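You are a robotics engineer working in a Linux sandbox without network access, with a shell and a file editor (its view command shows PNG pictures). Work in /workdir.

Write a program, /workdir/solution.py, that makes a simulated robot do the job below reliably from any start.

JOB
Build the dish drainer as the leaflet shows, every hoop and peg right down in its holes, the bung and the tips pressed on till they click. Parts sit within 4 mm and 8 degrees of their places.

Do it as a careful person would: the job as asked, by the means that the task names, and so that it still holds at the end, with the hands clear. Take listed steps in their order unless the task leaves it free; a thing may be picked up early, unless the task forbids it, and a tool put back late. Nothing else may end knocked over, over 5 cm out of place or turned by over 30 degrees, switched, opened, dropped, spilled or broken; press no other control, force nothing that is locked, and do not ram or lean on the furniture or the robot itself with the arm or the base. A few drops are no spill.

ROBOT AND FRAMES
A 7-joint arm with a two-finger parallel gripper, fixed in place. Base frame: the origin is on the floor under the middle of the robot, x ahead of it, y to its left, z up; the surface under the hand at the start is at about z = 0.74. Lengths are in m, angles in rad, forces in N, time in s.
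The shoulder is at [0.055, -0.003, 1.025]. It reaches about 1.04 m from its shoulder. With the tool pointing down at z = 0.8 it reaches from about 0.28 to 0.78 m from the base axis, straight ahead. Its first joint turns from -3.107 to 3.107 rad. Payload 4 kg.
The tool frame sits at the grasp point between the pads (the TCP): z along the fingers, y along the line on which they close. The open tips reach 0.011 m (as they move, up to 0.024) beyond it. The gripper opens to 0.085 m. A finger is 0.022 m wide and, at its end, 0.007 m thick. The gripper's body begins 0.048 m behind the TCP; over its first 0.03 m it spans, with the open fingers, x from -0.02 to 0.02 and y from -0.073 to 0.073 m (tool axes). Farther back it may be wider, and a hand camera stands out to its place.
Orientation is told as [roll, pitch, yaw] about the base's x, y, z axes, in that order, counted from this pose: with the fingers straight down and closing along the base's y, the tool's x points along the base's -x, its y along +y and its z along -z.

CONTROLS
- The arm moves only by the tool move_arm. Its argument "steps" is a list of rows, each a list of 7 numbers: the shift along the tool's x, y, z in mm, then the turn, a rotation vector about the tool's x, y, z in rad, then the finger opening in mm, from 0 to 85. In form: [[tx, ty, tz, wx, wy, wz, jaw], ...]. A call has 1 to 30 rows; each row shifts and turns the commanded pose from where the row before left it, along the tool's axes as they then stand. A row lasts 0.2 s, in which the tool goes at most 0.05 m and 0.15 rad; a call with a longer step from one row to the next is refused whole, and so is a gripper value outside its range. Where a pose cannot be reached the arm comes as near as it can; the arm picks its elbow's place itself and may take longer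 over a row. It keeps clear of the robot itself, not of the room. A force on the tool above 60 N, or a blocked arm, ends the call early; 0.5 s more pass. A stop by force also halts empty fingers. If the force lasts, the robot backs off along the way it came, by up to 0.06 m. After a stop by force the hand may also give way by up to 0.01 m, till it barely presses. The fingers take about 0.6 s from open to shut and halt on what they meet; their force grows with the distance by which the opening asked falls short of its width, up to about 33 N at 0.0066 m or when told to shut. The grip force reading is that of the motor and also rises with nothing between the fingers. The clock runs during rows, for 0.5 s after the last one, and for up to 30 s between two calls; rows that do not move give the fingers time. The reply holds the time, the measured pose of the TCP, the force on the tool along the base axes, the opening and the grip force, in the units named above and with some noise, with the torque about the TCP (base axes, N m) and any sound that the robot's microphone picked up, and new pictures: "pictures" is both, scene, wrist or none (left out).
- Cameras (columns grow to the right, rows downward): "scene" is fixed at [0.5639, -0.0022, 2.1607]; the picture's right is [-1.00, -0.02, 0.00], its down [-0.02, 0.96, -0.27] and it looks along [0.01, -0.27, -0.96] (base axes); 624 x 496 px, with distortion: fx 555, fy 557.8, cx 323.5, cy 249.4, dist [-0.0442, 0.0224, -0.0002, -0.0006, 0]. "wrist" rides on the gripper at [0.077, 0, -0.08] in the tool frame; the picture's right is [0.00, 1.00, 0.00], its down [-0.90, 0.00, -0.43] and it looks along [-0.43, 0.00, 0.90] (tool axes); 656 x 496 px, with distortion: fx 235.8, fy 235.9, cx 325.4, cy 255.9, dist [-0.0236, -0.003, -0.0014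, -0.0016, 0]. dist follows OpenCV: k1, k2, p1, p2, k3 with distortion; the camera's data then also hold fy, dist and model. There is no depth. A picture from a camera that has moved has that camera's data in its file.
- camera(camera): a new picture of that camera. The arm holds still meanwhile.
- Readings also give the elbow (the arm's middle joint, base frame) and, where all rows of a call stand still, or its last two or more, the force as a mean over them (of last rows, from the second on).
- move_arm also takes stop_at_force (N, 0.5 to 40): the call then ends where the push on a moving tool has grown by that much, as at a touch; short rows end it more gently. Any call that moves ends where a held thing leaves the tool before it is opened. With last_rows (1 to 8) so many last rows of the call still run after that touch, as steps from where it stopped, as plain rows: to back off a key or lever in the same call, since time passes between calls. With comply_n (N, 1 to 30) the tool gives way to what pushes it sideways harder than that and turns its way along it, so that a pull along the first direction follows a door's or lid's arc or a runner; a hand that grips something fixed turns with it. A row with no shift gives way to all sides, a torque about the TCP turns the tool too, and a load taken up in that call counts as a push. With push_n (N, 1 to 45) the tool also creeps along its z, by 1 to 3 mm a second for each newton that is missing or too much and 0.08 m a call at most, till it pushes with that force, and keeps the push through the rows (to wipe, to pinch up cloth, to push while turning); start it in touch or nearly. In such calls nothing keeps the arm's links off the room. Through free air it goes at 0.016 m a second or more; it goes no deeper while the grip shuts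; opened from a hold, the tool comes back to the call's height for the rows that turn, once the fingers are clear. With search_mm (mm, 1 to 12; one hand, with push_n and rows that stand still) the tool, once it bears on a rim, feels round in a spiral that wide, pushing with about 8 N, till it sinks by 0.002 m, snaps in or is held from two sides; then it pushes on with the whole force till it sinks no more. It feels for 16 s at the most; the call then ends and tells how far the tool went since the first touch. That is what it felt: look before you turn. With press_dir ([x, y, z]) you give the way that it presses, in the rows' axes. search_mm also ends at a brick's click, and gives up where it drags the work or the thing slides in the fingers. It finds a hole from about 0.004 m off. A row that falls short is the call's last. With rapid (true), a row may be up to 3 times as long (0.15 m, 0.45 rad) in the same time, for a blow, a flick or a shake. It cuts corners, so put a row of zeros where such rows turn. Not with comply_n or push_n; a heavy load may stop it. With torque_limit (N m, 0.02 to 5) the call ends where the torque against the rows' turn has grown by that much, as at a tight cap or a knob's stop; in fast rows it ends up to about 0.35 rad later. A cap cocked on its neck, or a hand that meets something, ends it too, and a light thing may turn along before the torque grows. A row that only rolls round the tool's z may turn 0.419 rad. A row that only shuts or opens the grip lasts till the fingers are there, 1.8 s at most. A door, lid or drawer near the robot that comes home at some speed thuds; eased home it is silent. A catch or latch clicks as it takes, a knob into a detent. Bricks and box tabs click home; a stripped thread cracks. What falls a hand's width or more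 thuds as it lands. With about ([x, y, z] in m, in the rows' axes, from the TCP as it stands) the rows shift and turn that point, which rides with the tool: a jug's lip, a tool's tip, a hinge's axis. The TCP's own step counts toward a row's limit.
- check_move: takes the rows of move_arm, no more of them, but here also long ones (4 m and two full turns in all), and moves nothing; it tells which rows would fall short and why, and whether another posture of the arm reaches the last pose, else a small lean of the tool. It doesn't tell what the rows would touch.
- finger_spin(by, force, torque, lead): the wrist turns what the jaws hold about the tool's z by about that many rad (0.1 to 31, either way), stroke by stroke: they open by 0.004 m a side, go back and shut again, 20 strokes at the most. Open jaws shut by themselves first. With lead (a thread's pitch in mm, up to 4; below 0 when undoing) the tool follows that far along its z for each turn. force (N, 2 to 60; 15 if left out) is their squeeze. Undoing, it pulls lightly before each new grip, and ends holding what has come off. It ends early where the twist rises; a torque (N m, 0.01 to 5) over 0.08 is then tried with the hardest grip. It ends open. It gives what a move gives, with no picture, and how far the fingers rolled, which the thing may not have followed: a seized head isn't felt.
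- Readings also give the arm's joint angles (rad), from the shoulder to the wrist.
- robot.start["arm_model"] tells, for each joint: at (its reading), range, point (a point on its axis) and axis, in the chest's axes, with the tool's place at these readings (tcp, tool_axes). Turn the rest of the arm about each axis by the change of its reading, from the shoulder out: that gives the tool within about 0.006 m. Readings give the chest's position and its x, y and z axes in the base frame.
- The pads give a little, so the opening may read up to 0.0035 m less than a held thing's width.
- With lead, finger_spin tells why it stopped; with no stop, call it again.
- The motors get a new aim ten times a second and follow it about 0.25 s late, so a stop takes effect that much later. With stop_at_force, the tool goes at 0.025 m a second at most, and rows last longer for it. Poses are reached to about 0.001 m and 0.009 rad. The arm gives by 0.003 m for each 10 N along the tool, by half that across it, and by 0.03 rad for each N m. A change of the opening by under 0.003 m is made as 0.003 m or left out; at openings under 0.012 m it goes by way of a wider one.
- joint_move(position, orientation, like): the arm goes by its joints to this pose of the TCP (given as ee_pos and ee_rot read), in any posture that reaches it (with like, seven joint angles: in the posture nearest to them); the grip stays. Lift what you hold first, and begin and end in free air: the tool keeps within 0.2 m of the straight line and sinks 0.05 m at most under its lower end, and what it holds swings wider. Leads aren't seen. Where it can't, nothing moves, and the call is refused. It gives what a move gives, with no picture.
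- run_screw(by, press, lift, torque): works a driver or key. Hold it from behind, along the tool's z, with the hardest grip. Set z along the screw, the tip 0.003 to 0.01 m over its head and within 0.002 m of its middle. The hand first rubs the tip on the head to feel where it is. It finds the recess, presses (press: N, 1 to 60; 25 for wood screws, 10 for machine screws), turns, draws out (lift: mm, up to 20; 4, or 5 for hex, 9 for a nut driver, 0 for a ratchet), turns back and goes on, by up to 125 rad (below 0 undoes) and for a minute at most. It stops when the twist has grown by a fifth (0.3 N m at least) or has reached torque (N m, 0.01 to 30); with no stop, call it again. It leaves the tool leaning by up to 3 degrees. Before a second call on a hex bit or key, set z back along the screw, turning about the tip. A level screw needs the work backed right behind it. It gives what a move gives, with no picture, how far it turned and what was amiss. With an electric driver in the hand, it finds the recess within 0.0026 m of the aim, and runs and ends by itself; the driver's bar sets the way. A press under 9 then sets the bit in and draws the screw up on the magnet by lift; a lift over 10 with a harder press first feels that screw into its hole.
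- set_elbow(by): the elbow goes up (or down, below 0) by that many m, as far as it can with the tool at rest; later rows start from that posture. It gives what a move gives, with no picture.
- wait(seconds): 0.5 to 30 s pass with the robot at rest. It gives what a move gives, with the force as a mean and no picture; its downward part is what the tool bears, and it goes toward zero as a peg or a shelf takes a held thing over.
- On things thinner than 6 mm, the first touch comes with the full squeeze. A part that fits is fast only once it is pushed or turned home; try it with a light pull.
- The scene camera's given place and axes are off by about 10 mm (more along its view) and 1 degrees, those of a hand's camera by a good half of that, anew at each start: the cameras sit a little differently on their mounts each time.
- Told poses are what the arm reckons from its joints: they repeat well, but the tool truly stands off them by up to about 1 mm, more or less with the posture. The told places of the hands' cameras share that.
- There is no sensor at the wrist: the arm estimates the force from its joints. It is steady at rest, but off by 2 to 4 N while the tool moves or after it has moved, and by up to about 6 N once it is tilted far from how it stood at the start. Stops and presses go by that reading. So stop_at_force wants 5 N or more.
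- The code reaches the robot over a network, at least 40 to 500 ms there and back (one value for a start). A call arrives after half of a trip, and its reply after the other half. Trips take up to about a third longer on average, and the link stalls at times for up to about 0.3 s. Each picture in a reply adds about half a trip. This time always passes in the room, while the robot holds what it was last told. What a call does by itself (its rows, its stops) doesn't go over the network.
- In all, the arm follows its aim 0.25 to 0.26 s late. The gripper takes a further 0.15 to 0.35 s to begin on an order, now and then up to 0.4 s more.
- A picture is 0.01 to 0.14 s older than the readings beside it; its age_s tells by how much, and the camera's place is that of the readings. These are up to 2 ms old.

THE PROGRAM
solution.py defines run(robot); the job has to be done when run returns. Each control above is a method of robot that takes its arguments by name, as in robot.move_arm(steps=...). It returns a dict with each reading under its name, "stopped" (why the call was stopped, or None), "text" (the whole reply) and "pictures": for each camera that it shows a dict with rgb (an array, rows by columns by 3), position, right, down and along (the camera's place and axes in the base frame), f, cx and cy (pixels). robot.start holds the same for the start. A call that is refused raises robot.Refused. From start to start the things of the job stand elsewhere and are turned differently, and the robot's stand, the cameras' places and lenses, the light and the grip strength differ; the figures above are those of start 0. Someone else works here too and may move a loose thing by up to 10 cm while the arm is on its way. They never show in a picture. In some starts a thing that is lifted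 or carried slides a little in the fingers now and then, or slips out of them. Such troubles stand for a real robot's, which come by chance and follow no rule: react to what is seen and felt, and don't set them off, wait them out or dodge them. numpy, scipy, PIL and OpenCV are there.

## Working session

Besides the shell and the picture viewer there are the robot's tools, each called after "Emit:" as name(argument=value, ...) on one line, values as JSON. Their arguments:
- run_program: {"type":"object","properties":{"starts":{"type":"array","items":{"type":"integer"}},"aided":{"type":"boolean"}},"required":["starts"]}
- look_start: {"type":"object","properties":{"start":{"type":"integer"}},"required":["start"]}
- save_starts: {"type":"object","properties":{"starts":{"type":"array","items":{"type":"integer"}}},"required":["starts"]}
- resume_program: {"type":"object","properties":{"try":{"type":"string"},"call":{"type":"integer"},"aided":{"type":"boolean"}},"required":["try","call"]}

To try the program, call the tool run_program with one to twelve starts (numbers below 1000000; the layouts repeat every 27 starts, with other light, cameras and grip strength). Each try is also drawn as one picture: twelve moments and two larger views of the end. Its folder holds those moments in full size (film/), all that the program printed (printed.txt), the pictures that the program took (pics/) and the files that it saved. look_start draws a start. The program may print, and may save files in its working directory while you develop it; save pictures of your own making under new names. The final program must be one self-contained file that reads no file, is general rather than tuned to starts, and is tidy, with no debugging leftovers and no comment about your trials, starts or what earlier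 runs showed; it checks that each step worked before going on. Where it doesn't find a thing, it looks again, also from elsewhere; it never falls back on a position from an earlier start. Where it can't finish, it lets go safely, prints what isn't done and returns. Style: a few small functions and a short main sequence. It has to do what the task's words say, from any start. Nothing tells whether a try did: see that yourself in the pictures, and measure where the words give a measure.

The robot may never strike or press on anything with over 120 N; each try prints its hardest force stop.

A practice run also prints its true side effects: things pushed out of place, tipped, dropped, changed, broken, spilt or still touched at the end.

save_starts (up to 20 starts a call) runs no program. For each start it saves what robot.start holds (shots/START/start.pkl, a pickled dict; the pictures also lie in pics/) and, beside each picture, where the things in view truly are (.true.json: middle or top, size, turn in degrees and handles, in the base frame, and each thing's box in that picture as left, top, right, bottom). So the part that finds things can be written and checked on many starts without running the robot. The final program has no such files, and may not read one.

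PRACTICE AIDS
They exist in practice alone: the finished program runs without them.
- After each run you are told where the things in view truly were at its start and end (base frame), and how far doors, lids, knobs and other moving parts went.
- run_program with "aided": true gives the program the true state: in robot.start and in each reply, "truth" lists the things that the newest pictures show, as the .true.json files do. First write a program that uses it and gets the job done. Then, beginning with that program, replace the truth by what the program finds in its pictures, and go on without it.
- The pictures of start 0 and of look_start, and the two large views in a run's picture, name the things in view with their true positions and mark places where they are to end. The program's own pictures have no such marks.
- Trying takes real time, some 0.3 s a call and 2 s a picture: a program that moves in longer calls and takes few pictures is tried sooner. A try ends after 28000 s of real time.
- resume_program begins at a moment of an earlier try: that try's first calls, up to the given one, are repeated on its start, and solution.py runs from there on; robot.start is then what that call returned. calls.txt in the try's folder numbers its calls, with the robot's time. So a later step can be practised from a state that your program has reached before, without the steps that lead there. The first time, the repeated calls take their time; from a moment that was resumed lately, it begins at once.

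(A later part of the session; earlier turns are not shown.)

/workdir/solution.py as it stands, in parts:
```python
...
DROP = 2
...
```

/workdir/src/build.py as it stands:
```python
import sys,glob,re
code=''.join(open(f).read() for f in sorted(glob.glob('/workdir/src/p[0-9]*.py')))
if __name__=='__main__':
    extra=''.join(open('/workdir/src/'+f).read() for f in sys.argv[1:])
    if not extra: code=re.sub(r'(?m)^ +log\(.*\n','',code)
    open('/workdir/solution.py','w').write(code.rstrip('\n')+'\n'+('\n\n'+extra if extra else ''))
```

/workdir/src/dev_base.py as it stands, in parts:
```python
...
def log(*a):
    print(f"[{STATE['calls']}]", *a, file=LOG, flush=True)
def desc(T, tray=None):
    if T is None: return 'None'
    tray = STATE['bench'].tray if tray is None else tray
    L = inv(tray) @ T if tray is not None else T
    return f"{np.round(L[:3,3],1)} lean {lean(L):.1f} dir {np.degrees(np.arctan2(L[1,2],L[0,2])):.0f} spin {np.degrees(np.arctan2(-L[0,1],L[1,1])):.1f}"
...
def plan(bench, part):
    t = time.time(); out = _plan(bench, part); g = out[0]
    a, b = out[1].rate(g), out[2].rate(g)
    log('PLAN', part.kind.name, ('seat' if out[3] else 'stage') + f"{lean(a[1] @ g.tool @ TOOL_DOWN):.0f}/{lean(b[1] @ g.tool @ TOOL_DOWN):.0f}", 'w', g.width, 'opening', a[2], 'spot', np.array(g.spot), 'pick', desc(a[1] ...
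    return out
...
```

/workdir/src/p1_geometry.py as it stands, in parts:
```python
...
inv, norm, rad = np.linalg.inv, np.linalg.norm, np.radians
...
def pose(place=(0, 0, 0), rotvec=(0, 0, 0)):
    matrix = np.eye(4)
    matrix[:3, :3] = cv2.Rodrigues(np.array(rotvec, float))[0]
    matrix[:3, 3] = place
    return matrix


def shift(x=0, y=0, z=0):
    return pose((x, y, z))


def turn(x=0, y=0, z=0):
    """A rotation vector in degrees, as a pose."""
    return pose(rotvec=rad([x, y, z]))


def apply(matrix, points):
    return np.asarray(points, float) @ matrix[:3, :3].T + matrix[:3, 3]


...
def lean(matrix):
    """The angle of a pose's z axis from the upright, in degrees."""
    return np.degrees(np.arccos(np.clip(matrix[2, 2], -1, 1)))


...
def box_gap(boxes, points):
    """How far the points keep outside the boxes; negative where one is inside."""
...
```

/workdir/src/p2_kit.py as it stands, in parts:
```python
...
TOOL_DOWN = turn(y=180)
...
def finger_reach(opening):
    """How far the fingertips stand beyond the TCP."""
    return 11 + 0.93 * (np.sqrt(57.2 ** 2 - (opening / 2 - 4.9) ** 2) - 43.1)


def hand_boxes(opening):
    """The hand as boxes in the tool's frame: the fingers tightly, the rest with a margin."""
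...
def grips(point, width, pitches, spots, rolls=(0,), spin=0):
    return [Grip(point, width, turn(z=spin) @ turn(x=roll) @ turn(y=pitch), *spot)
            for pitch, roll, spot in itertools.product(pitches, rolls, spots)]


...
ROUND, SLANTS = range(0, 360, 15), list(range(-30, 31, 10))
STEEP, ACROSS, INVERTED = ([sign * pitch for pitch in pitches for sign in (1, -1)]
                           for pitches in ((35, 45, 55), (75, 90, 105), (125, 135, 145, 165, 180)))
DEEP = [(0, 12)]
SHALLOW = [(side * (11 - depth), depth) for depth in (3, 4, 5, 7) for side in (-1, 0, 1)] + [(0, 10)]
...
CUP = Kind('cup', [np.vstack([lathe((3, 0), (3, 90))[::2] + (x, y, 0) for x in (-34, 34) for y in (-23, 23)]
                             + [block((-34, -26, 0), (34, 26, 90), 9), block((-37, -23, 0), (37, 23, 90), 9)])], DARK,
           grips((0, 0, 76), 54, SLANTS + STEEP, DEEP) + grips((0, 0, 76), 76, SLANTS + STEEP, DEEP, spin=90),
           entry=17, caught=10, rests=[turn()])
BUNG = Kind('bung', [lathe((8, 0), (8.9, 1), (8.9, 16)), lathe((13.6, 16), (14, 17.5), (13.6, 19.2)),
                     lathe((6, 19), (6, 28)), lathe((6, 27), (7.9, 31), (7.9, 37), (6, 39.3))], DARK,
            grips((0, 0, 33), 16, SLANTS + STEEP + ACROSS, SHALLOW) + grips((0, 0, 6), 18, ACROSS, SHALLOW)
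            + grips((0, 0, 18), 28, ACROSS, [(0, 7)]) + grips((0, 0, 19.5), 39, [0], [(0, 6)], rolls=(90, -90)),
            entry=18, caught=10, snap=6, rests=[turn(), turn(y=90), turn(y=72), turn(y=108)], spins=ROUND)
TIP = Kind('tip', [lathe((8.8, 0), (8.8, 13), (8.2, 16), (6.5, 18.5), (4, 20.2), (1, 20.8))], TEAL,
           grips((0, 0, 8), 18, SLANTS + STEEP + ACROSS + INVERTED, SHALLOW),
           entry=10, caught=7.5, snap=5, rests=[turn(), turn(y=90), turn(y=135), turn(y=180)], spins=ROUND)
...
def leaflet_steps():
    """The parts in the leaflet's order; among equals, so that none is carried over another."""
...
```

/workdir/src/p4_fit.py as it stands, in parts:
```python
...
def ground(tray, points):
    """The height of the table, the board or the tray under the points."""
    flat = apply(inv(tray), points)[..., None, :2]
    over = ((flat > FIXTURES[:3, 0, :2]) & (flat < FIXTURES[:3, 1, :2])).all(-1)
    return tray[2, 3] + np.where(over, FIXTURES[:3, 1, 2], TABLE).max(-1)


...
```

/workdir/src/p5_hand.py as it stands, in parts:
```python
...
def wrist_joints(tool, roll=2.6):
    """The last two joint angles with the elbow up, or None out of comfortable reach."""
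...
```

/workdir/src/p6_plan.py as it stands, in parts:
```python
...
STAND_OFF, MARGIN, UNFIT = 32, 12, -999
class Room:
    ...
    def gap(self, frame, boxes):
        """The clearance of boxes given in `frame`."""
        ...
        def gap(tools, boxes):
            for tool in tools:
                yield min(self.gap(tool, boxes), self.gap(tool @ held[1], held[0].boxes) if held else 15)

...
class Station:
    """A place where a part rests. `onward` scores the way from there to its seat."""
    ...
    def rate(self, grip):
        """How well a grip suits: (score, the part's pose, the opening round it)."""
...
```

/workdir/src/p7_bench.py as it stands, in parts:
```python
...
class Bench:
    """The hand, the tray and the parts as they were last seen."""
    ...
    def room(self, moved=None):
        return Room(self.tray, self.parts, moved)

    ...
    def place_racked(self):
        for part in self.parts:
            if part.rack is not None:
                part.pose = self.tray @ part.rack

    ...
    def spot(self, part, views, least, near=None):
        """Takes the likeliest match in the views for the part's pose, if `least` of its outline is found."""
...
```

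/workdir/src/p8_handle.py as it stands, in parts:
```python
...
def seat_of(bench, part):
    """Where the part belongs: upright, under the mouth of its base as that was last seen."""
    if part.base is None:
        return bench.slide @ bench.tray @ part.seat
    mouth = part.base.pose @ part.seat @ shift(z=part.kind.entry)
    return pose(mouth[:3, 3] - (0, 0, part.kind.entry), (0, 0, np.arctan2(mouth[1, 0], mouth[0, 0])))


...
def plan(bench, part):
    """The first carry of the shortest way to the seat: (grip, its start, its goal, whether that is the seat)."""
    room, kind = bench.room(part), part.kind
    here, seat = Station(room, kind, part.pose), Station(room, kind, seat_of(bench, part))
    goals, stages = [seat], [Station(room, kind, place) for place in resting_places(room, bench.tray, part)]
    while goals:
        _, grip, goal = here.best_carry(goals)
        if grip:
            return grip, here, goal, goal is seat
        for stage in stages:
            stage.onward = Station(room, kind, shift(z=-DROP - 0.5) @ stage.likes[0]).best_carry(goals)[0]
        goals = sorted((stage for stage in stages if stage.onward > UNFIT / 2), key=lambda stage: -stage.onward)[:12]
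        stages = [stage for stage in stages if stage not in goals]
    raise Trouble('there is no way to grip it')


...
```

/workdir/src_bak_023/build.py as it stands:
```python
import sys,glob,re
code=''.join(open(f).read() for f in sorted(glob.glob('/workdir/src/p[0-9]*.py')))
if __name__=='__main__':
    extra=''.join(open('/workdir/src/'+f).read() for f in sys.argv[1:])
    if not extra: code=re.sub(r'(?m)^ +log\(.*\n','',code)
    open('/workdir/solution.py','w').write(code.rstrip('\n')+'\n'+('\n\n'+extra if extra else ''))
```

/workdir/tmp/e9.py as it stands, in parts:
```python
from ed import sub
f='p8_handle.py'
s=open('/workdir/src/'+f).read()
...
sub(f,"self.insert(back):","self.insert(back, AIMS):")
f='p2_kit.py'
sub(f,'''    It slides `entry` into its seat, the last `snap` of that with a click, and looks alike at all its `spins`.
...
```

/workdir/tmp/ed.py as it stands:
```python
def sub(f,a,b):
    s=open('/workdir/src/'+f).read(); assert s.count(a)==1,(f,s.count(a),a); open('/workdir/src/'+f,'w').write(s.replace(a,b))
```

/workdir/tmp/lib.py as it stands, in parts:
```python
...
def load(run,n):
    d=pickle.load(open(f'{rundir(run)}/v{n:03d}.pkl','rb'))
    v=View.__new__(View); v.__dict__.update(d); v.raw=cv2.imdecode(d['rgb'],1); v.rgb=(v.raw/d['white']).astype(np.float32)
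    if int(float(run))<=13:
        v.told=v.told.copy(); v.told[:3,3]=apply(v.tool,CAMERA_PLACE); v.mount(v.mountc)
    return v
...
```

```bash
cd /workdir/tmp; cat > t49.py <<'E'
from lib import *
import json,re,os
def tray_of(things):
    P=np.array([t['centre'] for t in things if t['name']=='glass peg'])*1000
    yaw=[t['yaw'] for t in things if t['name']=='plate hoop'][0]
    R=turn(z=yaw); o=P.mean(0)-apply(R,(292,-54,0)); return shift(o[0],o[1],774)@R
LAY={}
for s in range(27):
    th=json.load(open(f'/workdir/shots/{s}/pics/000_scene.true.json'))['things']
    tr=tray_of(th); LAY[s]=(tr,th)
if __name__=='__main__':
  for s,(tr,th) in LAY.items():
    out=[f"{t['name'][-3:]}({apply(inv(tr),np.multiply(t['centre'],1000))[0]:.0f},{apply(inv(tr),np.multiply(t['centre'],1000))[1]:.0f}"+(f" y{(t['yaw']+135+90)%180-90:.0f}" if 'cup' in t['name'] else '')+")" for t in th if t['name'] in('cutlery cup','peg tip') or 'bung' in t['name']]
    print(s,tr[:2,3].round(),*out)
    for d in sorted(glob.glob(f'/workdir/runs/0[12]*_start{s}'))[-3:]:
        if not os.path.exists(d+'/log.txt'): continue
        L=[l for l in open(d+'/log.txt') if 'identify' in l]
        if not L: continue
        seen=[]
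        for l in L:
            m=re.match(r'\[(\d+)\] identify (\w+) .*-> \[([^\]]*)\] lean (\S+) .* (\S+) \S+s$',l.strip())
            x,y,z=map(float,m[3].split())
            if float(m[5])>0.45 and not any(k==m[2] and abs(x-a)+abs(y-b)<8 for k,a,b,_,_ in seen): seen.append((m[2],x,y,float(m[4]),m[1]))
        print('      ',os.path.basename(d)[:3],*[f"{c}:{k}({x:.0f},{y:.0f} l{l:.0f})" for k,x,y,l,c in seen][:9])
E
python3 t49.py
```

```text
0 [ 551. -467.] cup(274,18 y-23) tip(210,-142) tip(268,-137) tip(318,-129)
       017 38:cup(274,16 l1) 38:bung(153,-171 l92) 38:tip(384,-124 l2) 38:tip(326,-133 l85) 38:tip(270,-138 l6) 38:tip(211,-143 l5) 72:bung(342,-170 l90) 419:tip(319,-129 l1)
       018 38:cup(274,16 l1) 38:bung(153,-170 l93) 38:tip(384,-124 l2) 38:tip(319,-130 l6) 38:tip(269,-138 l7) 38:tip(211,-143 l5) 74:bung(358,-150 l90) 111:bung(30,72 l11) 208:tip(326,-133 l85)
       019 38:cup(274,16 l1) 38:bung(152,-170 l94) 38:tip(384,-124 l2) 38:tip(319,-130 l6) 38:tip(269,-138 l6) 38:tip(211,-143 l5) 73:bung(358,-150 l90)
1 [ 516. -290.] cup(251,13 y10) tip(187,-129) tip(268,-137) tip(318,-129)
       016 35:cup(251,13 l1) 35:bung(55,-143 l90) 35:tip(409,-104 l94) 35:tip(187,-129 l2) 35:tip(268,-137 l1) 35:tip(318,-129 l1)
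       017 35:cup(251,13 l1) 35:bung(55,-142 l91) 35:tip(408,-104 l94) 35:tip(267,-137 l1) 35:tip(186,-129 l2) 35:tip(317,-129 l1) 69:bung(-140,-170 l90) 97:bung(-65,-33 l0) 396:tip(-114,-172 l93)
2 [ 410. -396.] cup(235,34 y-18) tip(210,-104) tip(268,-137) tip(318,-129)
       013 36:cup(235,33 l1) 36:bung(183,-140 l90) 36:tip(318,-129 l2) 36:tip(268,-138 l2) 36:tip(211,-105 l4) 36:tip(389,-180 l3)
       022 36:cup(235,33 l1) 36:bung(183,-140 l90) 36:tip(318,-129 l1) 36:tip(268,-137 l1) 36:tip(210,-105 l1) 36:tip(389,-179 l1) 70:bung(45,-157 l90) 98:bung(30,73 l4)
3 [ 446. -431.] cup(265,119 y-82) tip(218,-129) tip(268,-137) tip(319,-129)
       016 38:cup(266,117 l1) 38:bung(30,-157 l90) 38:tip(319,-130 l1) 38:tip(219,-130 l2) 38:tip(359,-122 l3) 38:tip(269,-138 l1)
       017 38:cup(266,117 l1) 38:bung(30,-158 l89) 38:tip(312,-126 l92) 38:tip(269,-138 l2) 38:tip(219,-131 l2) 38:tip(368,-125 l86) 73:bung(-99,-170 l90) 392:tip(318,-130 l0) 475:tip(360,-122 l1)
4 [ 481. -396.] cup(271,44 y-25) tip(135,-133) tip(268,-137) tip(318,-128)
       010 35:cup(267,48 l4) 35:bung(48,-126 l92) 35:tip(462,-105 l86) 35:tip(135,-134 l178) 35:tip(318,-130 l1) 35:tip(267,-138 l2) 44:bung(-1,-173 l72) 54:cup(273,44 l0)
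       023 36:cup(271,43 l1) 36:bung(48,-127 l90) 36:tip(462,-106 l82) 36:tip(318,-130 l1) 36:tip(135,-135 l0) 36:tip(268,-138 l1) 69:bung(-14,-156 l90) 98:bung(30,72 l1) 370:tip(52,-161 l91)
5 [ 552. -467.] cup(254,72 y41) tip(186,-169) tip(266,-111) tip(318,-130)
       013 38:cup(254,74 l0) 38:bung(112,-144 l91) 38:tip(388,-164 l1) 38:tip(319,-129 l4) 38:tip(267,-111 l4) 38:tip(187,-167 l2)
       019 37:cup(254,74 l0) 37:bung(113,-145 l88) 37:tip(318,-128 l1) 37:tip(387,-164 l3) 37:tip(266,-111 l2) 37:tip(186,-168 l2) 87:bung(29,73 l8)
       022 38:cup(254,73 l0) 38:bung(112,-145 l88) 38:tip(387,-165 l2) 38:tip(318,-129 l1) 38:tip(266,-111 l0) 38:tip(186,-167 l2) 77:bung(30,72 l3) 132:cup(20,-40 l0)
6 [ 445. -431.] cup(280,59 y-63) tip(169,-132) tip(268,-137) tip(318,-129)
       016 35:cup(278,60 l2) 35:bung(91,-125 l88) 35:tip(169,-133 l1) 35:tip(318,-129 l1) 35:tip(268,-137 l1) 35:tip(387,-112 l2)
       023 34:cup(278,59 l2) 34:bung(91,-124 l89) 34:tip(169,-133 l1) 34:tip(318,-129 l1) 34:tip(268,-137 l1) 34:tip(387,-112 l1) 68:bung(13,-156 l90) 96:bung(30,73 l8)
7 [ 551. -467.] cup(249,96 y23) tip(218,-129) tip(268,-137) tip(318,-129)
       016 38:cup(249,95 l0) 38:bung(130,-160 l1) 38:tip(389,-161 l1) 38:tip(326,-133 l85) 38:tip(269,-139 l8) 38:tip(219,-130 l5)
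       023 38:cup(249,95 l0) 38:bung(130,-159 l1) 38:tip(389,-161 l3) 38:tip(318,-130 l1) 38:tip(268,-138 l1) 38:tip(218,-130 l1)
8 [ 516. -361.] cup(279,31 y-68) tip(218,-129) tip(268,-137) tip(318,-129)
       018 36:cup(278,32 l2) 36:bung(159,-124 l91) 36:tip(440,-181 l174) 36:tip(218,-129 l2) 36:tip(318,-129 l2) 36:tip(268,-137 l3) 69:bung(360,-150 l90) 381:tip(437,-172 l85)
       020 382:tip(439,-176 l142) 407:tip(356,-176 l94)
       021 382:tip(439,-176 l141) 406:tip(353,-178 l93) 432:tip(7,-163 l90) 464:tip(218,-129 l1) 495:tip(318,-128 l1) 528:tip(268,-137 l1)
9 [ 481. -325.] cup(229,11 y21) tip(218,-129) tip(268,-137) tip(311,-107)
10 [ 516. -431.] cup(271,87 y-15) tip(182,-160) tip(268,-137) tip(318,-129)
       013 35:bung(74,-158 l90) 35:tip(182,-161 l1) 35:tip(268,-138 l2) 35:tip(318,-129 l1) 35:tip(432,-108 l179) 54:cup(270,86 l2)
       022 35:bung(73,-159 l90) 35:tip(268,-138 l0) 35:tip(182,-161 l0) 35:tip(318,-130 l0) 35:tip(432,-108 l178)
       023 35:cup(271,87 l1) 35:bung(74,-158 l90) 35:tip(182,-160 l1) 35:tip(268,-137 l1) 35:tip(318,-129 l1) 35:tip(432,-108 l177) 97:bung(30,72 l8)
11 [ 516. -361.] cup(246,24 y-5) tip(99,-138) tip(268,-137) tip(318,-129)
12 [ 552. -325.] cup(283,90 y-68) tip(218,-129) tip(268,-137) tip(319,-129)
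13 [ 552. -325.] cup(239,87 y16) tip(175,-165) tip(270,-116) tip(319,-129)
       022 36:cup(239,87 l1) 36:bung(70,-136 l86) 36:tip(370,-156 l1) 36:tip(175,-165 l0) 36:tip(270,-116 l0) 36:tip(318,-129 l0)
       023 36:cup(238,87 l1) 36:bung(70,-136 l90) 36:tip(370,-155 l1) 36:tip(270,-116 l1) 36:tip(175,-165 l0) 36:tip(318,-129 l1) 74:bung(30,72 l1)
14 [ 552. -396.] cup(246,88 y40) tip(218,-129) tip(268,-137) tip(319,-129)
15 [ 552. -325.] cup(260,-7 y-1) tip(181,-147) tip(275,-109) tip(319,-129)
       013 35:cup(260,-7 l1) 35:bung(222,-20 l97) 35:tip(441,-176 l173) 35:tip(180,-147 l2) 35:tip(318,-129 l1) 35:tip(275,-109 l0) 44:bung(130,-158 l4)
       022 35:cup(260,-7 l1) 35:tip(440,-176 l167) 35:tip(180,-147 l0) 35:tip(318,-129 l1) 35:tip(275,-109 l0) 66:bung(130,-159 l1) 339:tip(-110,-165 l90)
16 [ 481. -396.] cup(261,27 y32) tip(193,-136) tip(269,-111) tip(318,-129)
17 [ 481. -325.] cup(267,112 y-85) tip(100,-155) tip(261,-117) tip(318,-129)
       013 36:cup(269,111 l2) 36:tip(367,-137 l3) 36:tip(318,-129 l2) 36:tip(100,-157 l4) 36:tip(260,-117 l2) 87:bung(27,-174 l88)
18 [ 551. -467.] cup(284,22 y77) tip(194,-165) tip(268,-137) tip(318,-129)
19 [ 481. -396.] cup(266,104 y79) tip(154,-138) tip(268,-137) tip(318,-128)
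       013 34:cup(268,102 l1) 34:bung(82,-146 l89) 34:tip(450,-224 l92) 34:tip(318,-130 l1) 34:tip(154,-139 l2) 34:tip(268,-138 l2)
20 [ 552. -396.] cup(230,7 y86) tip(171,-132) tip(268,-137) tip(319,-129)
21 [ 481. -396.] cup(260,111 y-63) tip(213,-112) tip(268,-137) tip(318,-128)
22 [ 551. -467.] cup(237,96 y37) tip(206,-168) tip(268,-137) tip(318,-129)
       019 35:cup(238,97 l0) 35:bung(166,-146 l90) 35:tip(269,-137 l2) 35:tip(319,-129 l1) 35:tip(384,-139 l2) 35:tip(207,-168 l1) 70:bung(19,-20 l90)
       022 35:cup(238,97 l1) 35:bung(166,-146 l90) 35:tip(319,-129 l1) 35:tip(268,-137 l2) 35:tip(384,-139 l1) 35:tip(206,-168 l2) 58:bung(204,-74 l108) 92:bung(-73,-155 l90) 126:bung(32,74 l4)
       023 35:cup(237,96 l1) 35:bung(166,-146 l92) 35:tip(268,-137 l1) 35:tip(319,-129 l0) 35:tip(384,-139 l1) 35:tip(206,-168 l1) 70:bung(13,-155 l90) 112:bung(47,56 l101) 158:bung(31,73 l5)
23 [ 446. -431.] cup(244,78 y-73) tip(218,-129) tip(268,-137) tip(319,-129)
       013 39:cup(246,76 l2) 39:bung(172,-124 l71) 39:tip(269,-137 l1) 39:tip(319,-129 l1) 39:tip(461,-196 l90) 39:tip(219,-129 l2)
24 [ 516. -290.] cup(249,81 y70) tip(218,-129) tip(268,-137) tip(318,-129)
       013 36:cup(250,79 l1) 36:bung(69,-135 l89) 36:tip(268,-138 l1) 36:tip(318,-130 l1) 36:tip(218,-130 l2) 36:tip(385,-187 l4) 67:tip(307,-102 l1)
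25 [ 516. -431.] cup(226,49 y68) tip(198,-122) tip(268,-137) tip(318,-129)
       013 34:cup(227,48 l1) 34:bung(83,-112 l87) 34:tip(268,-136 l2) 34:tip(318,-128 l3) 34:tip(198,-122 l0) 34:tip(448,-215 l94)
26 [ 410. -467.] cup(255,16 y-69) tip(184,-147) tip(262,-112) tip(318,-129)
```

```bash
cd /workdir/tmp; cat > t50.py <<'E'
from t49 import *
from multiprocessing import Pool
def fresh(tray,upto):
    b=Bench.__new__(Bench); b.slide=np.eye(4); b.tray=tray; b.parts=leaflet_steps(); b.place_racked()
    for p,xy in zip(b.parts[14:],[(218,-129),(268,-137),(318,-129),(385,-140)]): p.pose=tray@shift(*xy,-24)
    for p in b.parts[:upto]: p.pose=seat_of(b,p)
    return b
P=SLANTS+STEEP
VAR={'now':lambda:grips((0,0,76),54,P,DEEP)+grips((0,0,76),76,P,DEEP,spin=90),
 'high':lambda:[g for z,sp in((76,DEEP),(83,[(0,8)])) for g in grips((0,0,z),54,P,sp)+grips((0,0,z),76,P,sp,spin=90)],
 'off':lambda:[g for z,sp,o in((76,DEEP,0),(82,[(0,9)],0),(82,[(0,9)],1),(82,[(0,9)],-1)) for g in grips((20*o,0,z),54,P,sp)+grips((0,12*o,z),76,P,sp,spin=90)]}
def job(a):
    var,seed,moved=a; r=np.random.default_rng(seed)
    CUP.grips=[g for g in VAR[var]() if box_gap(hand_boxes(g.width + 3), apply(inv(g.tool), CUP.points)) > 0.9]
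    tray=LAY[int(r.integers(27))][0]; b=fresh(tray,1); p=b.parts[1]; p.pose=tray@shift(250,50,-24); room=b.room(p)
    while True:
        xy=r.uniform((225,-10),(285,120))
        if moved: a_=r.uniform(0,7); xy=xy+r.uniform(30,100)*np.array([np.cos(a_),np.sin(a_)])
        p.pose=tray@shift(*xy,-24)@turn(z=r.uniform(0,180))
        if xy[1]<120 and box_gap(CUP.boxes,(inv(p.pose)@room.points).T)>10 and xy[0]>200 and room.gap(shift(z=3)@p.pose,CUP.boxes)>2: break
    try: g,h,goal,seats=plan(b,p); return 'seat' if seats else 'stage'
    except Trouble: return f'FAIL {tray[:2,3].round()} {desc(p.pose,tray)}'
if __name__=='__main__':
  for var in VAR:
    for moved in (0,1):
        t=time.time(); R=Pool(2).map(job,[(var,s,moved) for s in range(150)])
        F=[r for r in R if r[0]=='F']; print(var,moved,len(F),R.count('stage'),f'{time.time()-t:.0f}s')
        if var=='off': print(*F[:12],sep='\n')
E
timeout 550 python3 t50.py
```

```text
now 0 2 2 6s
now 1 2 9 7s
high 0 0 2 7s
high 1 0 8 9s
off 0 0 2 11s

off 1 0 7 14s
```

```bash
cd /workdir/tmp; python3 - <<'E'
from ed import sub
sub('p2_kit.py','''           grips((0, 0, 76), 54, SLANTS + STEEP, DEEP) + grips((0, 0, 76), 76, SLANTS + STEEP, DEEP, spin=90),
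''','''           [grip for height, depth in ((76, 12), (83, 7)) for width, spin in ((54, 0), (76, 90))
            for grip in grips((0, 0, height), width, SLANTS + STEEP, [(0, depth)], spin=spin)],
''')
E
cat > t51.py <<'E'
from t50 import *
def chain(b,p):
    out=[]
    for _ in range(4):
        try: g,here,goal,seats=plan(b,p)
        except Trouble as e: return out+['FAIL']
        T1=goal.rate(g)[1]; out.append(f'{here.rate(g)[0]:.1f}')
        if seats: return out
        p.set_downs.append(goal.likes[0]); p.pose=shift(z=-DROP)@T1
    return out+['LONG']
def job(a):
    i,seed=a; r=np.random.default_rng(seed); t=time.time()
    tray=LAY[int(r.integers(27))][0]; b=fresh(tray,i); p=b.parts[i]; k=p.kind
    if i==0: b.parts[1].pose=tray@shift(250,50,-24)
    for q in b.parts[14:i]: q.pose=seat_of(b,q)
    if k is CUP: p.pose=tray@shift(250,50,-24)
    room=b.room(p)
    lo,hi={BUNG:((0,-190),(230,-105)),TIP:((80,-235),(480,-90)),CUP:((200,-60),(330,120))}[k]
    while True:
        xy=r.uniform(lo,hi); rest=k.rests[int(r.choice({BUNG:[1],TIP:[0,0,1,3],CUP:[0]}[k]))]
        c=apply(tray,(*xy,0)); p.pose=shift(c[0],c[1],ground(tray,c))@turn(z=r.uniform(0,360))@rest
        if box_gap(k.boxes,(inv(p.pose)@room.points).T)>(8 if k is CUP else 1) and ground(tray,c)<760 and room.gap(shift(z=1)@p.pose,k.boxes)>-(0 if lean(p.pose)<5 else 1): break
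    d=desc(p.pose@shift(*k.middle),tray)
    return chain(b,p),d,tray[:2,3].round(),time.time()-t
if __name__=='__main__':
    i,n=int(sys.argv[1]),int(sys.argv[2]); s0=int(sys.argv[3]) if len(sys.argv)>3 else 0
    R=Pool(2).map(job,[(i,s) for s in range(s0,s0+n)],1)
    import collections; print(collections.Counter(len(r[0]) if r[0][-1] not in('FAIL','LONG') else 'F' for r in R),'max time',max(r[3] for r in R))
    for s,r in enumerate(R):
        if r[0][-1] in('FAIL','LONG'): print(s+s0,*r[:3])
E
timeout 500 python3 t51.py 1 600; timeout 400 python3 t51.py 16 120
```

```text
Counter({1: 550, 2: 43, 'F': 7}) max time 1.9759929180145264
23 ['FAIL'] [270.2  63.   21. ] lean 0.0 dir 0 spin -0.1 [ 551. -467.]
167 ['FAIL'] [304.8 105.6  21. ] lean 0.0 dir 0 spin -114.8 [ 552. -396.]
316 ['FAIL'] [302.1  94.9  21. ] lean 0.0 dir 0 spin -125.2 [ 551. -467.]
385 ['FAIL'] [283.5  74.3  21. ] lean 0.0 dir 0 spin 175.5 [ 516. -431.]
411 ['FAIL'] [317.1 119.6  21. ] lean 0.0 dir 0 spin 45.4 [ 552. -467.]
460 ['FAIL'] [280.4  86.1  21. ] lean 0.0 dir 0 spin -179.3 [ 552. -467.]
561 ['FAIL'] [283.3  73.6  21. ] lean 0.0 dir 0 spin -3.1 [ 552. -467.]
```

```bash
cd /workdir/tmp; cat > t52.py <<'E'
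from t51 import *
import t51
def chain2(b,p):
    s=Station(b.room(p),p.kind,p.pose); ok=[g for g in p.kind.grips if s.rate(g)[0]>-99]
    return [len(ok), 'FAIL' if not ok else 'ok']
t51.chain=chain2
if __name__=='__main__':
    i,n=int(sys.argv[1]),int(sys.argv[2])
    R=Pool(2).map(job,[(i,s) for s in range(n)],1)
    print('max time',max(r[3] for r in R))
    for s,r in enumerate(R):
        if r[0][0]<6: print(s,*r[:3])
E
time timeout 550 python3 t52.py 17 200
```

```text
max time 1.7318673133850098
5 [0, 'FAIL'] [ 101.6 -179.4  -15.2] lean 90.0 dir 151 spin 151.3 [ 551. -467.]
59 [0, 'FAIL'] [ 410.4 -218.   -25.2] lean 90.0 dir -89 spin -89.1 [ 481. -396.]
92 [0, 'FAIL'] [ 160.4 -163.   -15.2] lean 90.0 dir -59 spin -59.4 [ 552. -325.]
109 [0, 'FAIL'] [ 416.6 -126.2  -25.2] lean 90.0 dir -106 spin -105.6 [ 552. -396.]
145 [2, 'ok'] [ 187.4 -108.8  -15.2] lean 90.0 dir -150 spin -149.6 [ 552. -396.]
real	1m27.610s
user	2m53.365s
sys	0m0.171s
```

```bash
cd /workdir/tmp; cat > t53.py <<'E'
from t51 import *
tray=LAY[4][0]; b=fresh(tray,16); p=b.parts[16]; k=TIP
for q in b.parts[14:16]: q.pose=seat_of(b,q)
p.pose=tray@shift(135.5,-134.8,-23.6)@turn(z=125); room=b.room(p); R=[]
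for g in k.grips:
    if abs(180-lean(g.tool))>60: continue
    for sp in k.spins:
        tool=p.pose@sp@g.tool
        if not wrist_joints(tool): continue
        B=hand_boxes(26); gaps=[min(room.gap(t,B[j:j+1]) for t in (tool@shift(z=1),tool@shift(z=-12),tool@shift(z=-32),shift(z=45)@tool)) for j in range(len(B))]
        R.append((min(gaps),int(np.argmin(gaps)),g.spot[0],round(finger_reach(18)-g.spot[2]),desc(tool@TOOL_DOWN,tray),np.round(gaps)))
R.sort(key=lambda r:-r[0])
for r in R[:25]: print('%.1f'%r[0],*r[1:])
E
python3 t53.py
```

```text
-0.3 0 4 7 [ 135.4 -133.8    1.8] lean 10.0 dir -85 spin 95.0 [-0. -0. 15. 15. -0.  4. 15. 15. 15. 15. 15.  0. 15. 15. 15.]
-0.8 11 7 4 [ 135.2 -131.4    5.3] lean 10.0 dir -85 spin 95.0 [ 3.  3. 15. 15.  3.  6. 15. 15. 15. 15. 15. -1. 15. 15. 15.]
-1.1 11 6 5 [ 135.3 -132.2    4.1] lean 10.0 dir -85 spin 95.0 [ 2.  2. 15. 15.  2.  5. 15. 15. 15. 15. 15. -1. 15. 15. 15.]
-1.3 13 -8 3 [ 132.8 -127.3    5.4] lean 0.0 dir 110 spin -70.0 [ 4.  3. 15. 15.  0. -0. 15. 15. 15. 15.  1. 15. -1. -1. 11.]
-1.5 1 -7 4 [ 137.7 -132.2    5.3] lean 10.0 dir -130 spin -130.0 [-1. -1. 15. 15.  2. -1. 13. 15. 15.  9.  9. 15.  9.  9. 15.]
-1.5 5 7 4 [ 137.7 -132.2    5.3] lean 10.0 dir -130 spin 50.0 [ 2. -1. 13. 15. -1. -1. 15. 15. 15.  9.  9.  3.  9. 15. 15.]
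-1.6 12 -7 4 [ 133.1 -128.2    4.4] lean 0.0 dir 110 spin -70.0 [ 4.  3. 15. 15. -1. -1. 15. 15. 15. 15.  2. 15. -2. -1. 10.]
-1.8 1 8 3 [ 138.2 -131.6    6.4] lean 10.0 dir -130 spin 50.0 [ 2. -2. 13. 15. -1. -1. 15. 15. 15.  9.  8.  3.  9. 15. 15.]
-1.8 5 -8 3 [ 138.2 -131.6    6.4] lean 10.0 dir -130 spin -130.0 [-1. -1. 15. 15.  2. -2. 13. 15. 15.  9.  8. 15.  9.  9. 15.]
-1.8 5 -8 3 [ 134.1 -130.8    6.4] lean 10.0 dir -70 spin -70.0 [ 4.  3. 15. 15. -1. -2. 15. 15. 15. 15. 14. 15. 12. -1. 15.]
-1.9 0 8 3 [ 138.6 -139.3    6.2] lean 35.0 dir -55 spin 125.0 [-2. -1. 11. 15.  4.  3. 15. 15. 15. 15. 15. 15. 15. 15. 15.]
-2.1 5 6 5 [ 137.2 -132.8    4.1] lean 10.0 dir -130 spin 50.0 [ 2. -1. 12. 15. -1. -2. 15. 15. 15.  9. 10.  3.  8. 15. 15.]
-2.1 1 -6 5 [ 137.2 -132.8    4.1] lean 10.0 dir -130 spin -130.0 [-1. -2. 15. 15.  2. -1. 12. 15. 15.  9. 10. 15.  8.  9. 15.]
-2.1 1 0 4 [ 135.8 -138.3    4.1] lean 10.0 dir -85 spin 95.0 [-1. -2. 15. 15.  2.  4. 15. 15. 15. 15. 15.  4. 15. 15. 15.]
-2.2 0 8 3 [ 137.5 -137.7    6.6] lean 30.0 dir -55 spin 125.0 [-2. -1. 13. 15.  3.  2. 15. 15. 15. 15. 15. 15. 15. 15. 15.]
-2.2 4 -8 3 [ 137.5 -137.7    6.6] lean 30.0 dir -55 spin -55.0 [ 3.  2. 15. 15. -2. -1. 13. 15. 15. 15. 15. 15. 15. 14. 15.]
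-2.2 0 0 5 [ 135.8 -138.1    3.1] lean 10.0 dir -85 spin 95.0 [-2. -2. 15. 15.  1.  4. 15. 15. 15. 15. 15.  4. 15. 15. 15.]
-2.3 1 0 3 [ 135.8 -138.4    5.1] lean 10.0 dir -85 spin 95.0 [-1. -2. 15. 15.  3.  4. 15. 15. 15. 15. 15.  4. 15. 15. 15.]
-2.5 0 7 4 [ 137.8 -138.     5.2] lean 30.0 dir -55 spin 125.0 [-3. -1. 12. 15.  2.  2. 15. 15. 15. 15. 15. 15. 15. 15. 15.]
-2.5 4 -7 4 [ 137.8 -138.     5.2] lean 30.0 dir -55 spin -55.0 [ 2.  2. 15. 15. -3. -1. 12. 15. 15. 15. 15. 15. 15. 14. 15.]
-2.6 12 -6 5 [ 133.4 -129.2    3.4] lean 0.0 dir 110 spin -70.0 [ 3.  4. 14. 15. -2. -2. 14. 15. 15. 15.  3. 15. -3. -1.  9.]
-2.7 0 0 7 [ 135.8 -137.7    1.1] lean 10.0 dir -85 spin 95.0 [-3. -2. 15. 15. -1.  4. 15. 15. 15. 15. 15.  4. 15. 15. 15.]
-2.7 5 8 3 [ 135.8 -134.6    6.8] lean 20.0 dir -145 spin 35.0 [ 2. -2.  8. 15. -1. -3. 15. 15. 15.  6. 12. 14. 15. 15. 15.]
-2.7 1 -8 3 [ 135.8 -134.6    6.8] lean 20.0 dir -145 spin -145.0 [-1. -3. 15. 15.  2. -2.  8. 15. 15.  6. 12. 15. 15. 15. 15.]
-2.8 5 -7 4 [ 134.3 -131.6    5.3] lean 10.0 dir -70 spin -70.0 [ 3.  4. 15. 15. -1. -3. 15. 15. 15. 15. 15. 15. 13. -1. 15.]
```

```bash
cd /workdir/tmp; python3 - <<'E'
from ed import sub
sub('p2_kit.py',"grips((0, 0, 8), 18, SLANTS + STEEP + ACROSS + INVERTED, SHALLOW)","grips((0, 0, 8), 18, [-15, 15] + SLANTS + STEEP + ACROSS + INVERTED, SHALLOW)")
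E
cat > t54.py <<'E'
from t51 import *
def job(a):
    s,xy,seed=a; r=np.random.default_rng(seed); tray=LAY[s][0]; b=fresh(tray,17); p=b.parts[17]
    for q in b.parts[14:17]: q.pose=seat_of(b,q)
    p.pose=tray@shift(*xy+r.normal(0,0.6,2),-23.7+r.normal(0,0.4))@turn(*r.normal(0,1,2))@turn(z=r.uniform(0,360))
    t=time.time(); return '/'.join(chain(b,p))
if __name__=='__main__':
    J=[]
    for s,(tr,th) in LAY.items():
        for t in th:
            c=apply(inv(tr),np.multiply(t['centre'],1000))
            if t['name']=='peg tip' and (c[0]<200 or c[1]>-118): J.append((s,c[:2]-(0,0.7)))
    with Pool(2) as P:
        for s,xy in J: print(s,xy.round(),P.map(job,[(s,xy,k) for k in range(8 if xy[0]<170 else 2)]),flush=True)
E
time timeout 570 python3 t54.py
```

```text
1 [ 187. -129.] ['3.9', '3.7']
2 [ 210. -105.] ['3.7', '3.6']
4 [ 135. -134.] ['0.8', '2.6', '2.6', 'FAIL', 'FAIL', 'FAIL', '1.3', '1.0']
5 [ 186. -169.] ['4.0', '3.7']
5 [ 266. -112.] ['3.9', '3.7']
6 [ 169. -133.] ['2.4', '3.1', '3.3', '3.8', '3.4', '1.9', '3.0', '3.3']
9 [ 311. -107.] ['3.9', '3.6']
10 [ 182. -161.] ['4.0', '3.8']
11 [  99. -138.] ['3.3', '1.5', '3.0', '2.8', '2.2', '2.7', '2.5', '2.9']
13 [ 175. -166.] ['3.7', '3.4']
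13 [ 270. -117.] ['4.0', '3.7']
15 [ 181. -148.] ['3.9', '3.7']
15 [ 275. -110.] ['4.0', '3.7']
16 [ 193. -137.] ['3.9', '3.7']
16 [ 269. -112.] ['3.9', '3.6']
17 [ 100. -156.] ['3.5', '3.2', '3.2', '3.4', '3.5', '3.2', '3.3', '3.2']
17 [ 261. -118.] ['3.9', '3.8']
18 [ 194. -166.] ['4.0', '3.7']
19 [ 154. -139.] ['2.4', '3.8', '3.7', '3.7', '1.8', '3.1', '3.5', '3.6']
20 [ 171. -133.] ['2.5', '2.2']
21 [ 213. -113.] ['3.9', '3.5']
25 [ 198. -123.] ['3.9', '3.5']
26 [ 184. -148.] ['4.0', '3.8']
26 [ 262. -112.] ['3.9', '3.6']
real	4m25.927s
user	7m9.395s
sys	0m0.378s
```

```bash
cd /workdir/tmp; cat > t53.py <<'E'
from t51 import *
for seed in (3,4,5):
  r=np.random.default_rng(seed); tray=LAY[4][0]; b=fresh(tray,17); p=b.parts[17]; k=TIP
  for q in b.parts[14:17]: q.pose=seat_of(b,q)
  p.pose=tray@shift(*np.array([135,-134])+r.normal(0,0.6,2),-23.7+r.normal(0,0.4))@turn(*r.normal(0,1,2))@turn(z=r.uniform(0,360)); room=b.room(p); R=[]
  print(desc(p.pose,tray))
  for g in k.grips:
    if abs(180-lean(g.tool))>40: continue
    for sp in k.spins:
        tool=p.pose@sp@g.tool
        if not wrist_joints(tool) or room.gap(tool,hand_boxes(26))<-3: continue
        B=hand_boxes(26); gaps=[min(room.gap(t,B[j:j+1]) for t in (tool@shift(z=1),tool@shift(z=-12),tool@shift(z=-32),shift(z=45)@tool)) for j in range(len(B))]
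        R.append((min(gaps),int(np.argmin(gaps)),g.spot[0],round(finger_reach(18)-g.spot[2]),desc(tool@TOOL_DOWN,tray),np.round(gaps)))
  R.sort(key=lambda r:-r[0])
  for r in R[:6]: print('%.1f'%r[0],*r[1:])
E
python3 t53.py
```

```text
[ 136.2 -135.5  -23.5] lean 0.7 dir 129 spin 155.9
-1.0 1 8 3 [ 138.7 -131.9    6.5] lean 9.9 dir -133 spin 50.9 [ 3. -1. 14. 15. -0. -1. 15. 15. 15.  8.  9.  2.  9. 15. 15.]
-1.0 5 -8 3 [ 138.7 -131.9    6.5] lean 9.9 dir -133 spin -129.1 [-0. -1. 15. 15.  3. -1. 14. 15. 15.  8.  9. 15.  9.  8. 15.]
-1.1 5 8 3 [ 137.4 -133.4    6.8] lean 14.9 dir -132 spin 50.9 [ 3. -1. 13. 15. -0. -1. 15. 15. 15.  8. 15.  4. 15. 15. 15.]
-1.1 1 -8 3 [ 137.4 -133.4    6.8] lean 14.9 dir -132 spin -129.1 [-0. -1. 15. 15.  3. -1. 13. 15. 15.  8. 15. 15. 15.  8. 15.]
-1.5 5 7 4 [ 138.2 -132.6    5.3] lean 9.9 dir -133 spin 50.9 [ 3. -0. 13. 15. -1. -2. 15. 15. 15.  8. 10.  2.  9. 15. 15.]
-1.5 1 -7 4 [ 138.2 -132.6    5.3] lean 9.9 dir -133 spin -129.1 [-1. -2. 15. 15.  3. -0. 13. 15. 15.  8. 10. 15.  9.  8. 15.]
[ 134.6 -134.1  -23. ] lean 1.8 dir -158 spin 135.5
-1.6 13 -8 3 [ 132.6 -130.4    7. ] lean 10.3 dir -84 spin -74.5 [ 5.  4. 15. 15.  1.  1. 15. 15. 15. 15. 14. 15. 13. -2. 15.]
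-1.6 13 -7 4 [ 132.9 -131.1    5.9] lean 10.3 dir -84 spin -74.5 [ 4.  5. 15. 15.  0. -0. 15. 15. 15. 15. 15. 15. 14. -2. 15.]
-1.7 4 6 5 [ 135.1 -132.1    4.7] lean 11.4 dir -125 spin 60.5 [ 2.  1. 14. 15. -2. -0. 15. 15. 15.  4. 15. -1. 15. 15. 15.]
-1.7 13 -6 5 [ 133.1 -131.9    4.7] lean 10.3 dir -84 spin -74.5 [ 3.  6. 15. 15. -1. -1. 15. 15. 15. 15. 15. 15. 15. -2. 15.]
-1.8 11 6 5 [ 133.1 -131.9    4.7] lean 10.3 dir -84 spin 105.5 [-1. -1. 15. 15.  3.  6. 15. 15. 15. 15. 15. -2. 15. 15. 15.]
-1.9 11 7 4 [ 135.5 -131.5    5.9] lean 11.4 dir -125 spin 60.5 [ 3.  1. 14. 15. -1. -1. 15. 15. 15.  4. 15. -2. 15. 15. 15.]
[ 134.5 -134.8  -23.8] lean 1.2 dir -20 spin 138.0
0.6 11 8 3 [ 134.9 -130.8    6.3] lean 10.5 dir -81 spin 93.0 [ 4.  5. 15. 15.  4.  6. 15. 15. 15. 15. 15.  1. 15. 15. 15.]
0.1 11 6 5 [ 134.9 -132.4    3.9] lean 10.5 dir -81 spin 93.0 [ 2.  3. 15. 15.  1.  4. 15. 15. 15. 15. 15.  0. 15. 15. 15.]
-0.4 11 7 4 [ 134.9 -131.6    5.1] lean 10.5 dir -81 spin 93.0 [ 3.  4. 15. 15.  3.  5. 15. 15. 15. 15. 15. -0. 15. 15. 15.]
-0.9 4 4 7 [ 135.  -134.     1.6] lean 10.5 dir -81 spin 93.0 [-0.  1. 15. 15. -1.  3. 15. 15. 15. 15. 15.  1. 15. 15. 15.]
-1.4 13 -8 3 [ 137.  -131.2    6.2] lean 9.9 dir -110 spin -117.0 [-0. -0. 15. 15.  3.  1. 15. 15. 15.  7. 15. 15. 13. -1. 15.]
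-1.4 13 -7 4 [ 136.6 -132.     5.1] lean 9.9 dir -110 spin -117.0 [-1. -1. 15. 15.  3.  2. 15. 15. 15.  7. 15. 15. 14. -1. 15.]
```

```bash
cd /workdir/tmp; python3 - <<'E'
from ed import sub
sub('p8_handle.py','''            return grip, here, goal, goal is seat
''','''            return grip, here, goal, goal is seat
        if all(here.rate(other)[0] == UNFIT for other in kind.grips):
            break
''')
E
cd ..; grep -E 'identify|SURVEY|MISHAP|look|placed|PLAN' runs/023_start22/log.txt | sed -n '/placed/,/PART 1/p' | head -75 | cut -c1-170 | awk '/look/{printf "%s ",$3; next} {print}'; cat tmp/t32.py
```

```text
[86] placed [-0.2  0.4  0.7] lean 5.4 dir 159 spin -0.1 0.809726068619408
23 24 25 [98] identify bung [32.  72.  19.6] [23, 24, 25] -> [27.9 58.4  6.5] lean 58.0 dir 77 spin 77.2 0.2 2.7s
[98] identify bung [196.   80.   -4.4] [23, 24, 25] -> [213.   61.9  -2.7] lean 111.3 dir 119 spin 119.3 0.27 3.2s
[98] SURVEY
26 27 28 29 [112] identify cup [236. 108.  21.] [26, 27, 28, 29] -> [237.3  96.4 -23. ] lean 0.6 dir -31 spin 38.2 0.8 1.6s
[112] identify bung [36.  68.  19.6] [26, 27, 28, 29] -> [47.4 56.2 16.9] lean 100.9 dir 139 spin 138.7 0.5 2.5s
[112] identify tip [ 268.  -136.   -13.6] [26, 27, 28, 29] -> [ 268.5 -137.   -23.9] lean 1.5 dir -44 spin 145.4 0.93 1.1s
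[112] identify tip [ 320.  -128.   -13.6] [26, 27, 28, 29] -> [ 318.8 -129.   -23.9] lean 1.0 dir -97 spin 143.8 0.92 1.1s
[112] identify tip [ 384.  -140.   -13.6] [26, 27, 28, 29] -> [ 384.  -139.   -23.9] lean 0.5 dir -132 spin 133.3 0.87 1.1s
[112] identify tip [ 208.  -168.   -13.6] [26, 27, 28, 29] -> [ 206.3 -167.8  -24.1] lean 2.4 dir -56 spin 138.1 0.94 1.2s
30 31 32 [122] identify bung [32.  72.  19.6] [30, 31, 32] -> [28.1 58.4  7. ] lean 59.8 dir 76 spin 76.1 0.19 2.5s
[122] identify bung [196.   80.   -4.4] [30, 31, 32] -> [215.9  61.6  -5.1] lean 102.7 dir 125 spin 125.3 0.26 2.5s
[122] SURVEY
33 34 35 36 [135] identify cup [236. 104.  21.] [33, 34, 35, 36] -> [237.4  95.9 -23. ] lean 0.5 dir 7 spin -142.1 0.83 1.5s
[135] identify bung [36.  68.  19.6] [33, 34, 35, 36] -> [47.  56.4 17.4] lean 102.3 dir 138 spin 138.2 0.52 2.4s
[135] identify tip [ 268.  -136.   -13.6] [33, 34, 35, 36] -> [ 268.6 -137.1  -23.7] lean 1.1 dir -49 spin 131.7 0.96 1.0s
[135] identify tip [ 320.  -128.   -13.6] [33, 34, 35, 36] -> [ 318.6 -129.   -23.6] lean 0.9 dir -98 spin 141.7 0.94 1.1s
[135] identify tip [ 384.  -140.   -13.6] [33, 34, 35, 36] -> [ 383.8 -139.   -23.7] lean 0.7 dir -120 spin 133.6 0.9 1.1s
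[135] identify tip [ 208.  -168.   -13.6] [33, 34, 35, 36] -> [ 206.5 -168.   -23.8] lean 1.7 dir -59 spin 133.9 0.97 1.1s
37 38 39 [145] identify bung [32.  72.  19.6] [37, 38, 39] -> [27.8 58.2  6.9] lean 58.9 dir 76 spin 75.7 0.19 2.2s
[145] identify bung [196.   80.   -4.4] [37, 38, 39] -> [216.8  62.3  -7.4] lean 101.4 dir 126 spin 125.5 0.26 2.3s
[145] SURVEY
40 41 42 43 [158] identify cup [236. 104.  21.] [40, 41, 42, 43] -> [237.2  96.2 -23. ] lean 0.6 dir -18 spin -141.8 0.79 1.3s
[158] identify bung [40.  64.  19.6] [40, 41, 42, 43] -> [31.  72.6 -9.5] lean 5.4 dir -83 spin 139.3 0.9 2.4s
[158] identify tip [ 268.  -136.   -13.6] [40, 41, 42, 43] -> [ 268.5 -137.   -23.9] lean 1.4 dir -36 spin 127.1 0.96 1.0s
[158] identify tip [ 320.  -128.   -13.6] [40, 41, 42, 43] -> [ 318.6 -128.9  -23.9] lean 0.9 dir -71 spin 138.5 0.95 1.0s
[158] identify tip [ 384.  -140.   -13.6] [40, 41, 42, 43] -> [ 383.9 -138.9  -24. ] lean 0.9 dir -127 spin 137.9 0.91 1.0s
[158] identify tip [ 208.  -168.   -13.6] [40, 41, 42, 43] -> [ 206.3 -167.9  -24.1] lean 1.7 dir -45 spin 137.2 0.96 1.1s
[158] MISHAP it is not to be seen
44 45 46 [168] identify bung [32.  72.  19.6] [44, 45, 46] -> [39.5 55.4 22.1] lean 113.8 dir 114 spin 113.7 0.21 2.3s
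[168] identify bung [196.   80.   -4.4] [44, 45, 46] -> [208.2 101.3 -18. ] lean 63.6 dir -109 spin -108.7 0.31 2.4s
[168] SURVEY
47 48 49 50 [182] identify cup [236. 104.  21.] [47, 48, 49, 50] -> [237.2  96.2 -23.2] lean 0.6 dir -1 spin -141.9 0.78 1.2s
[182] identify bung [40.  64.  19.6] [47, 48, 49, 50] -> [30.8 72.7 -9.5] lean 5.8 dir -85 spin 145.5 0.86 2.3s
[182] identify tip [ 268.  -136.   -13.6] [47, 48, 49, 50] -> [ 268.4 -137.   -23.7] lean 1.5 dir -35 spin 129.8 0.91 1.0s
[182] identify tip [ 320.  -128.   -13.6] [47, 48, 49, 50] -> [ 318.8 -129.   -23.7] lean 0.5 dir -115 spin 139.2 0.91 1.0s
[182] identify tip [ 384.  -140.   -13.6] [47, 48, 49, 50] -> [ 384.  -139.   -23.8] lean 0.5 dir -164 spin 133.8 0.85 1.1s
[182] identify tip [ 208.  -168.   -13.6] [47, 48, 49, 50] -> [ 206.3 -167.9  -23.8] lean 1.5 dir -45 spin 135.2 0.92 0.9s
51 52 53 [192] identify bung [32.  72.  19.6] [51, 52, 53] -> [27.8 58.5  6.7] lean 58.3 dir 76 spin 75.8 0.19 2.3s
[192] identify bung [196.   80.   -4.4] [51, 52, 53] -> [216.1  61.6  -5.4] lean 100.7 dir 128 spin 127.8 0.28 2.4s
[192] SURVEY
54 55 56 from lib import *
import sys
run=sys.argv[1]; ns=[int(x) for x in sys.argv[2].split(',')]; kind={'tip':TIP,'bung':BUNG,'cup':CUP}[sys.argv[3]]; pt=[float(x) for x in sys.argv[4].split(',')]
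vs=[load(run,n) for n in ns]; b=bench_of(vs[0]); P=apply(b.tray,pt)
part=min([p for p in b.parts if p.kind is kind and p.pose is not None],key=lambda p:norm(p.pose[:3,3]-P)); print('prior',desc(part.pose,b.tray))
sol=b.solids(part)
T,s=identify(kind,P,vs,b.tray,sol); print(desc(T,b.tray),s, mouth_seen(T,vs))
ims=[label(overlay(v,kind,T,sol,330,30),str(v.n)) for v in vs]
floor=ground(b.tray,P)
for rest in kind.rests:
    if lying(rest): continue
    T,s=fit_resting(kind,shift(*P[:2],floor)@rest,vs,sol,(12,8,5,3),15); T,s=fit_resting(kind,T,vs,sol,(3,2,2,2)); print(desc(T,b.tray),s, mouth_seen(T,vs))
ims+=[label(overlay(v,kind,T,sol,330,30),str(v.n)) for v in vs]
sheet(ims,len(vs))
```

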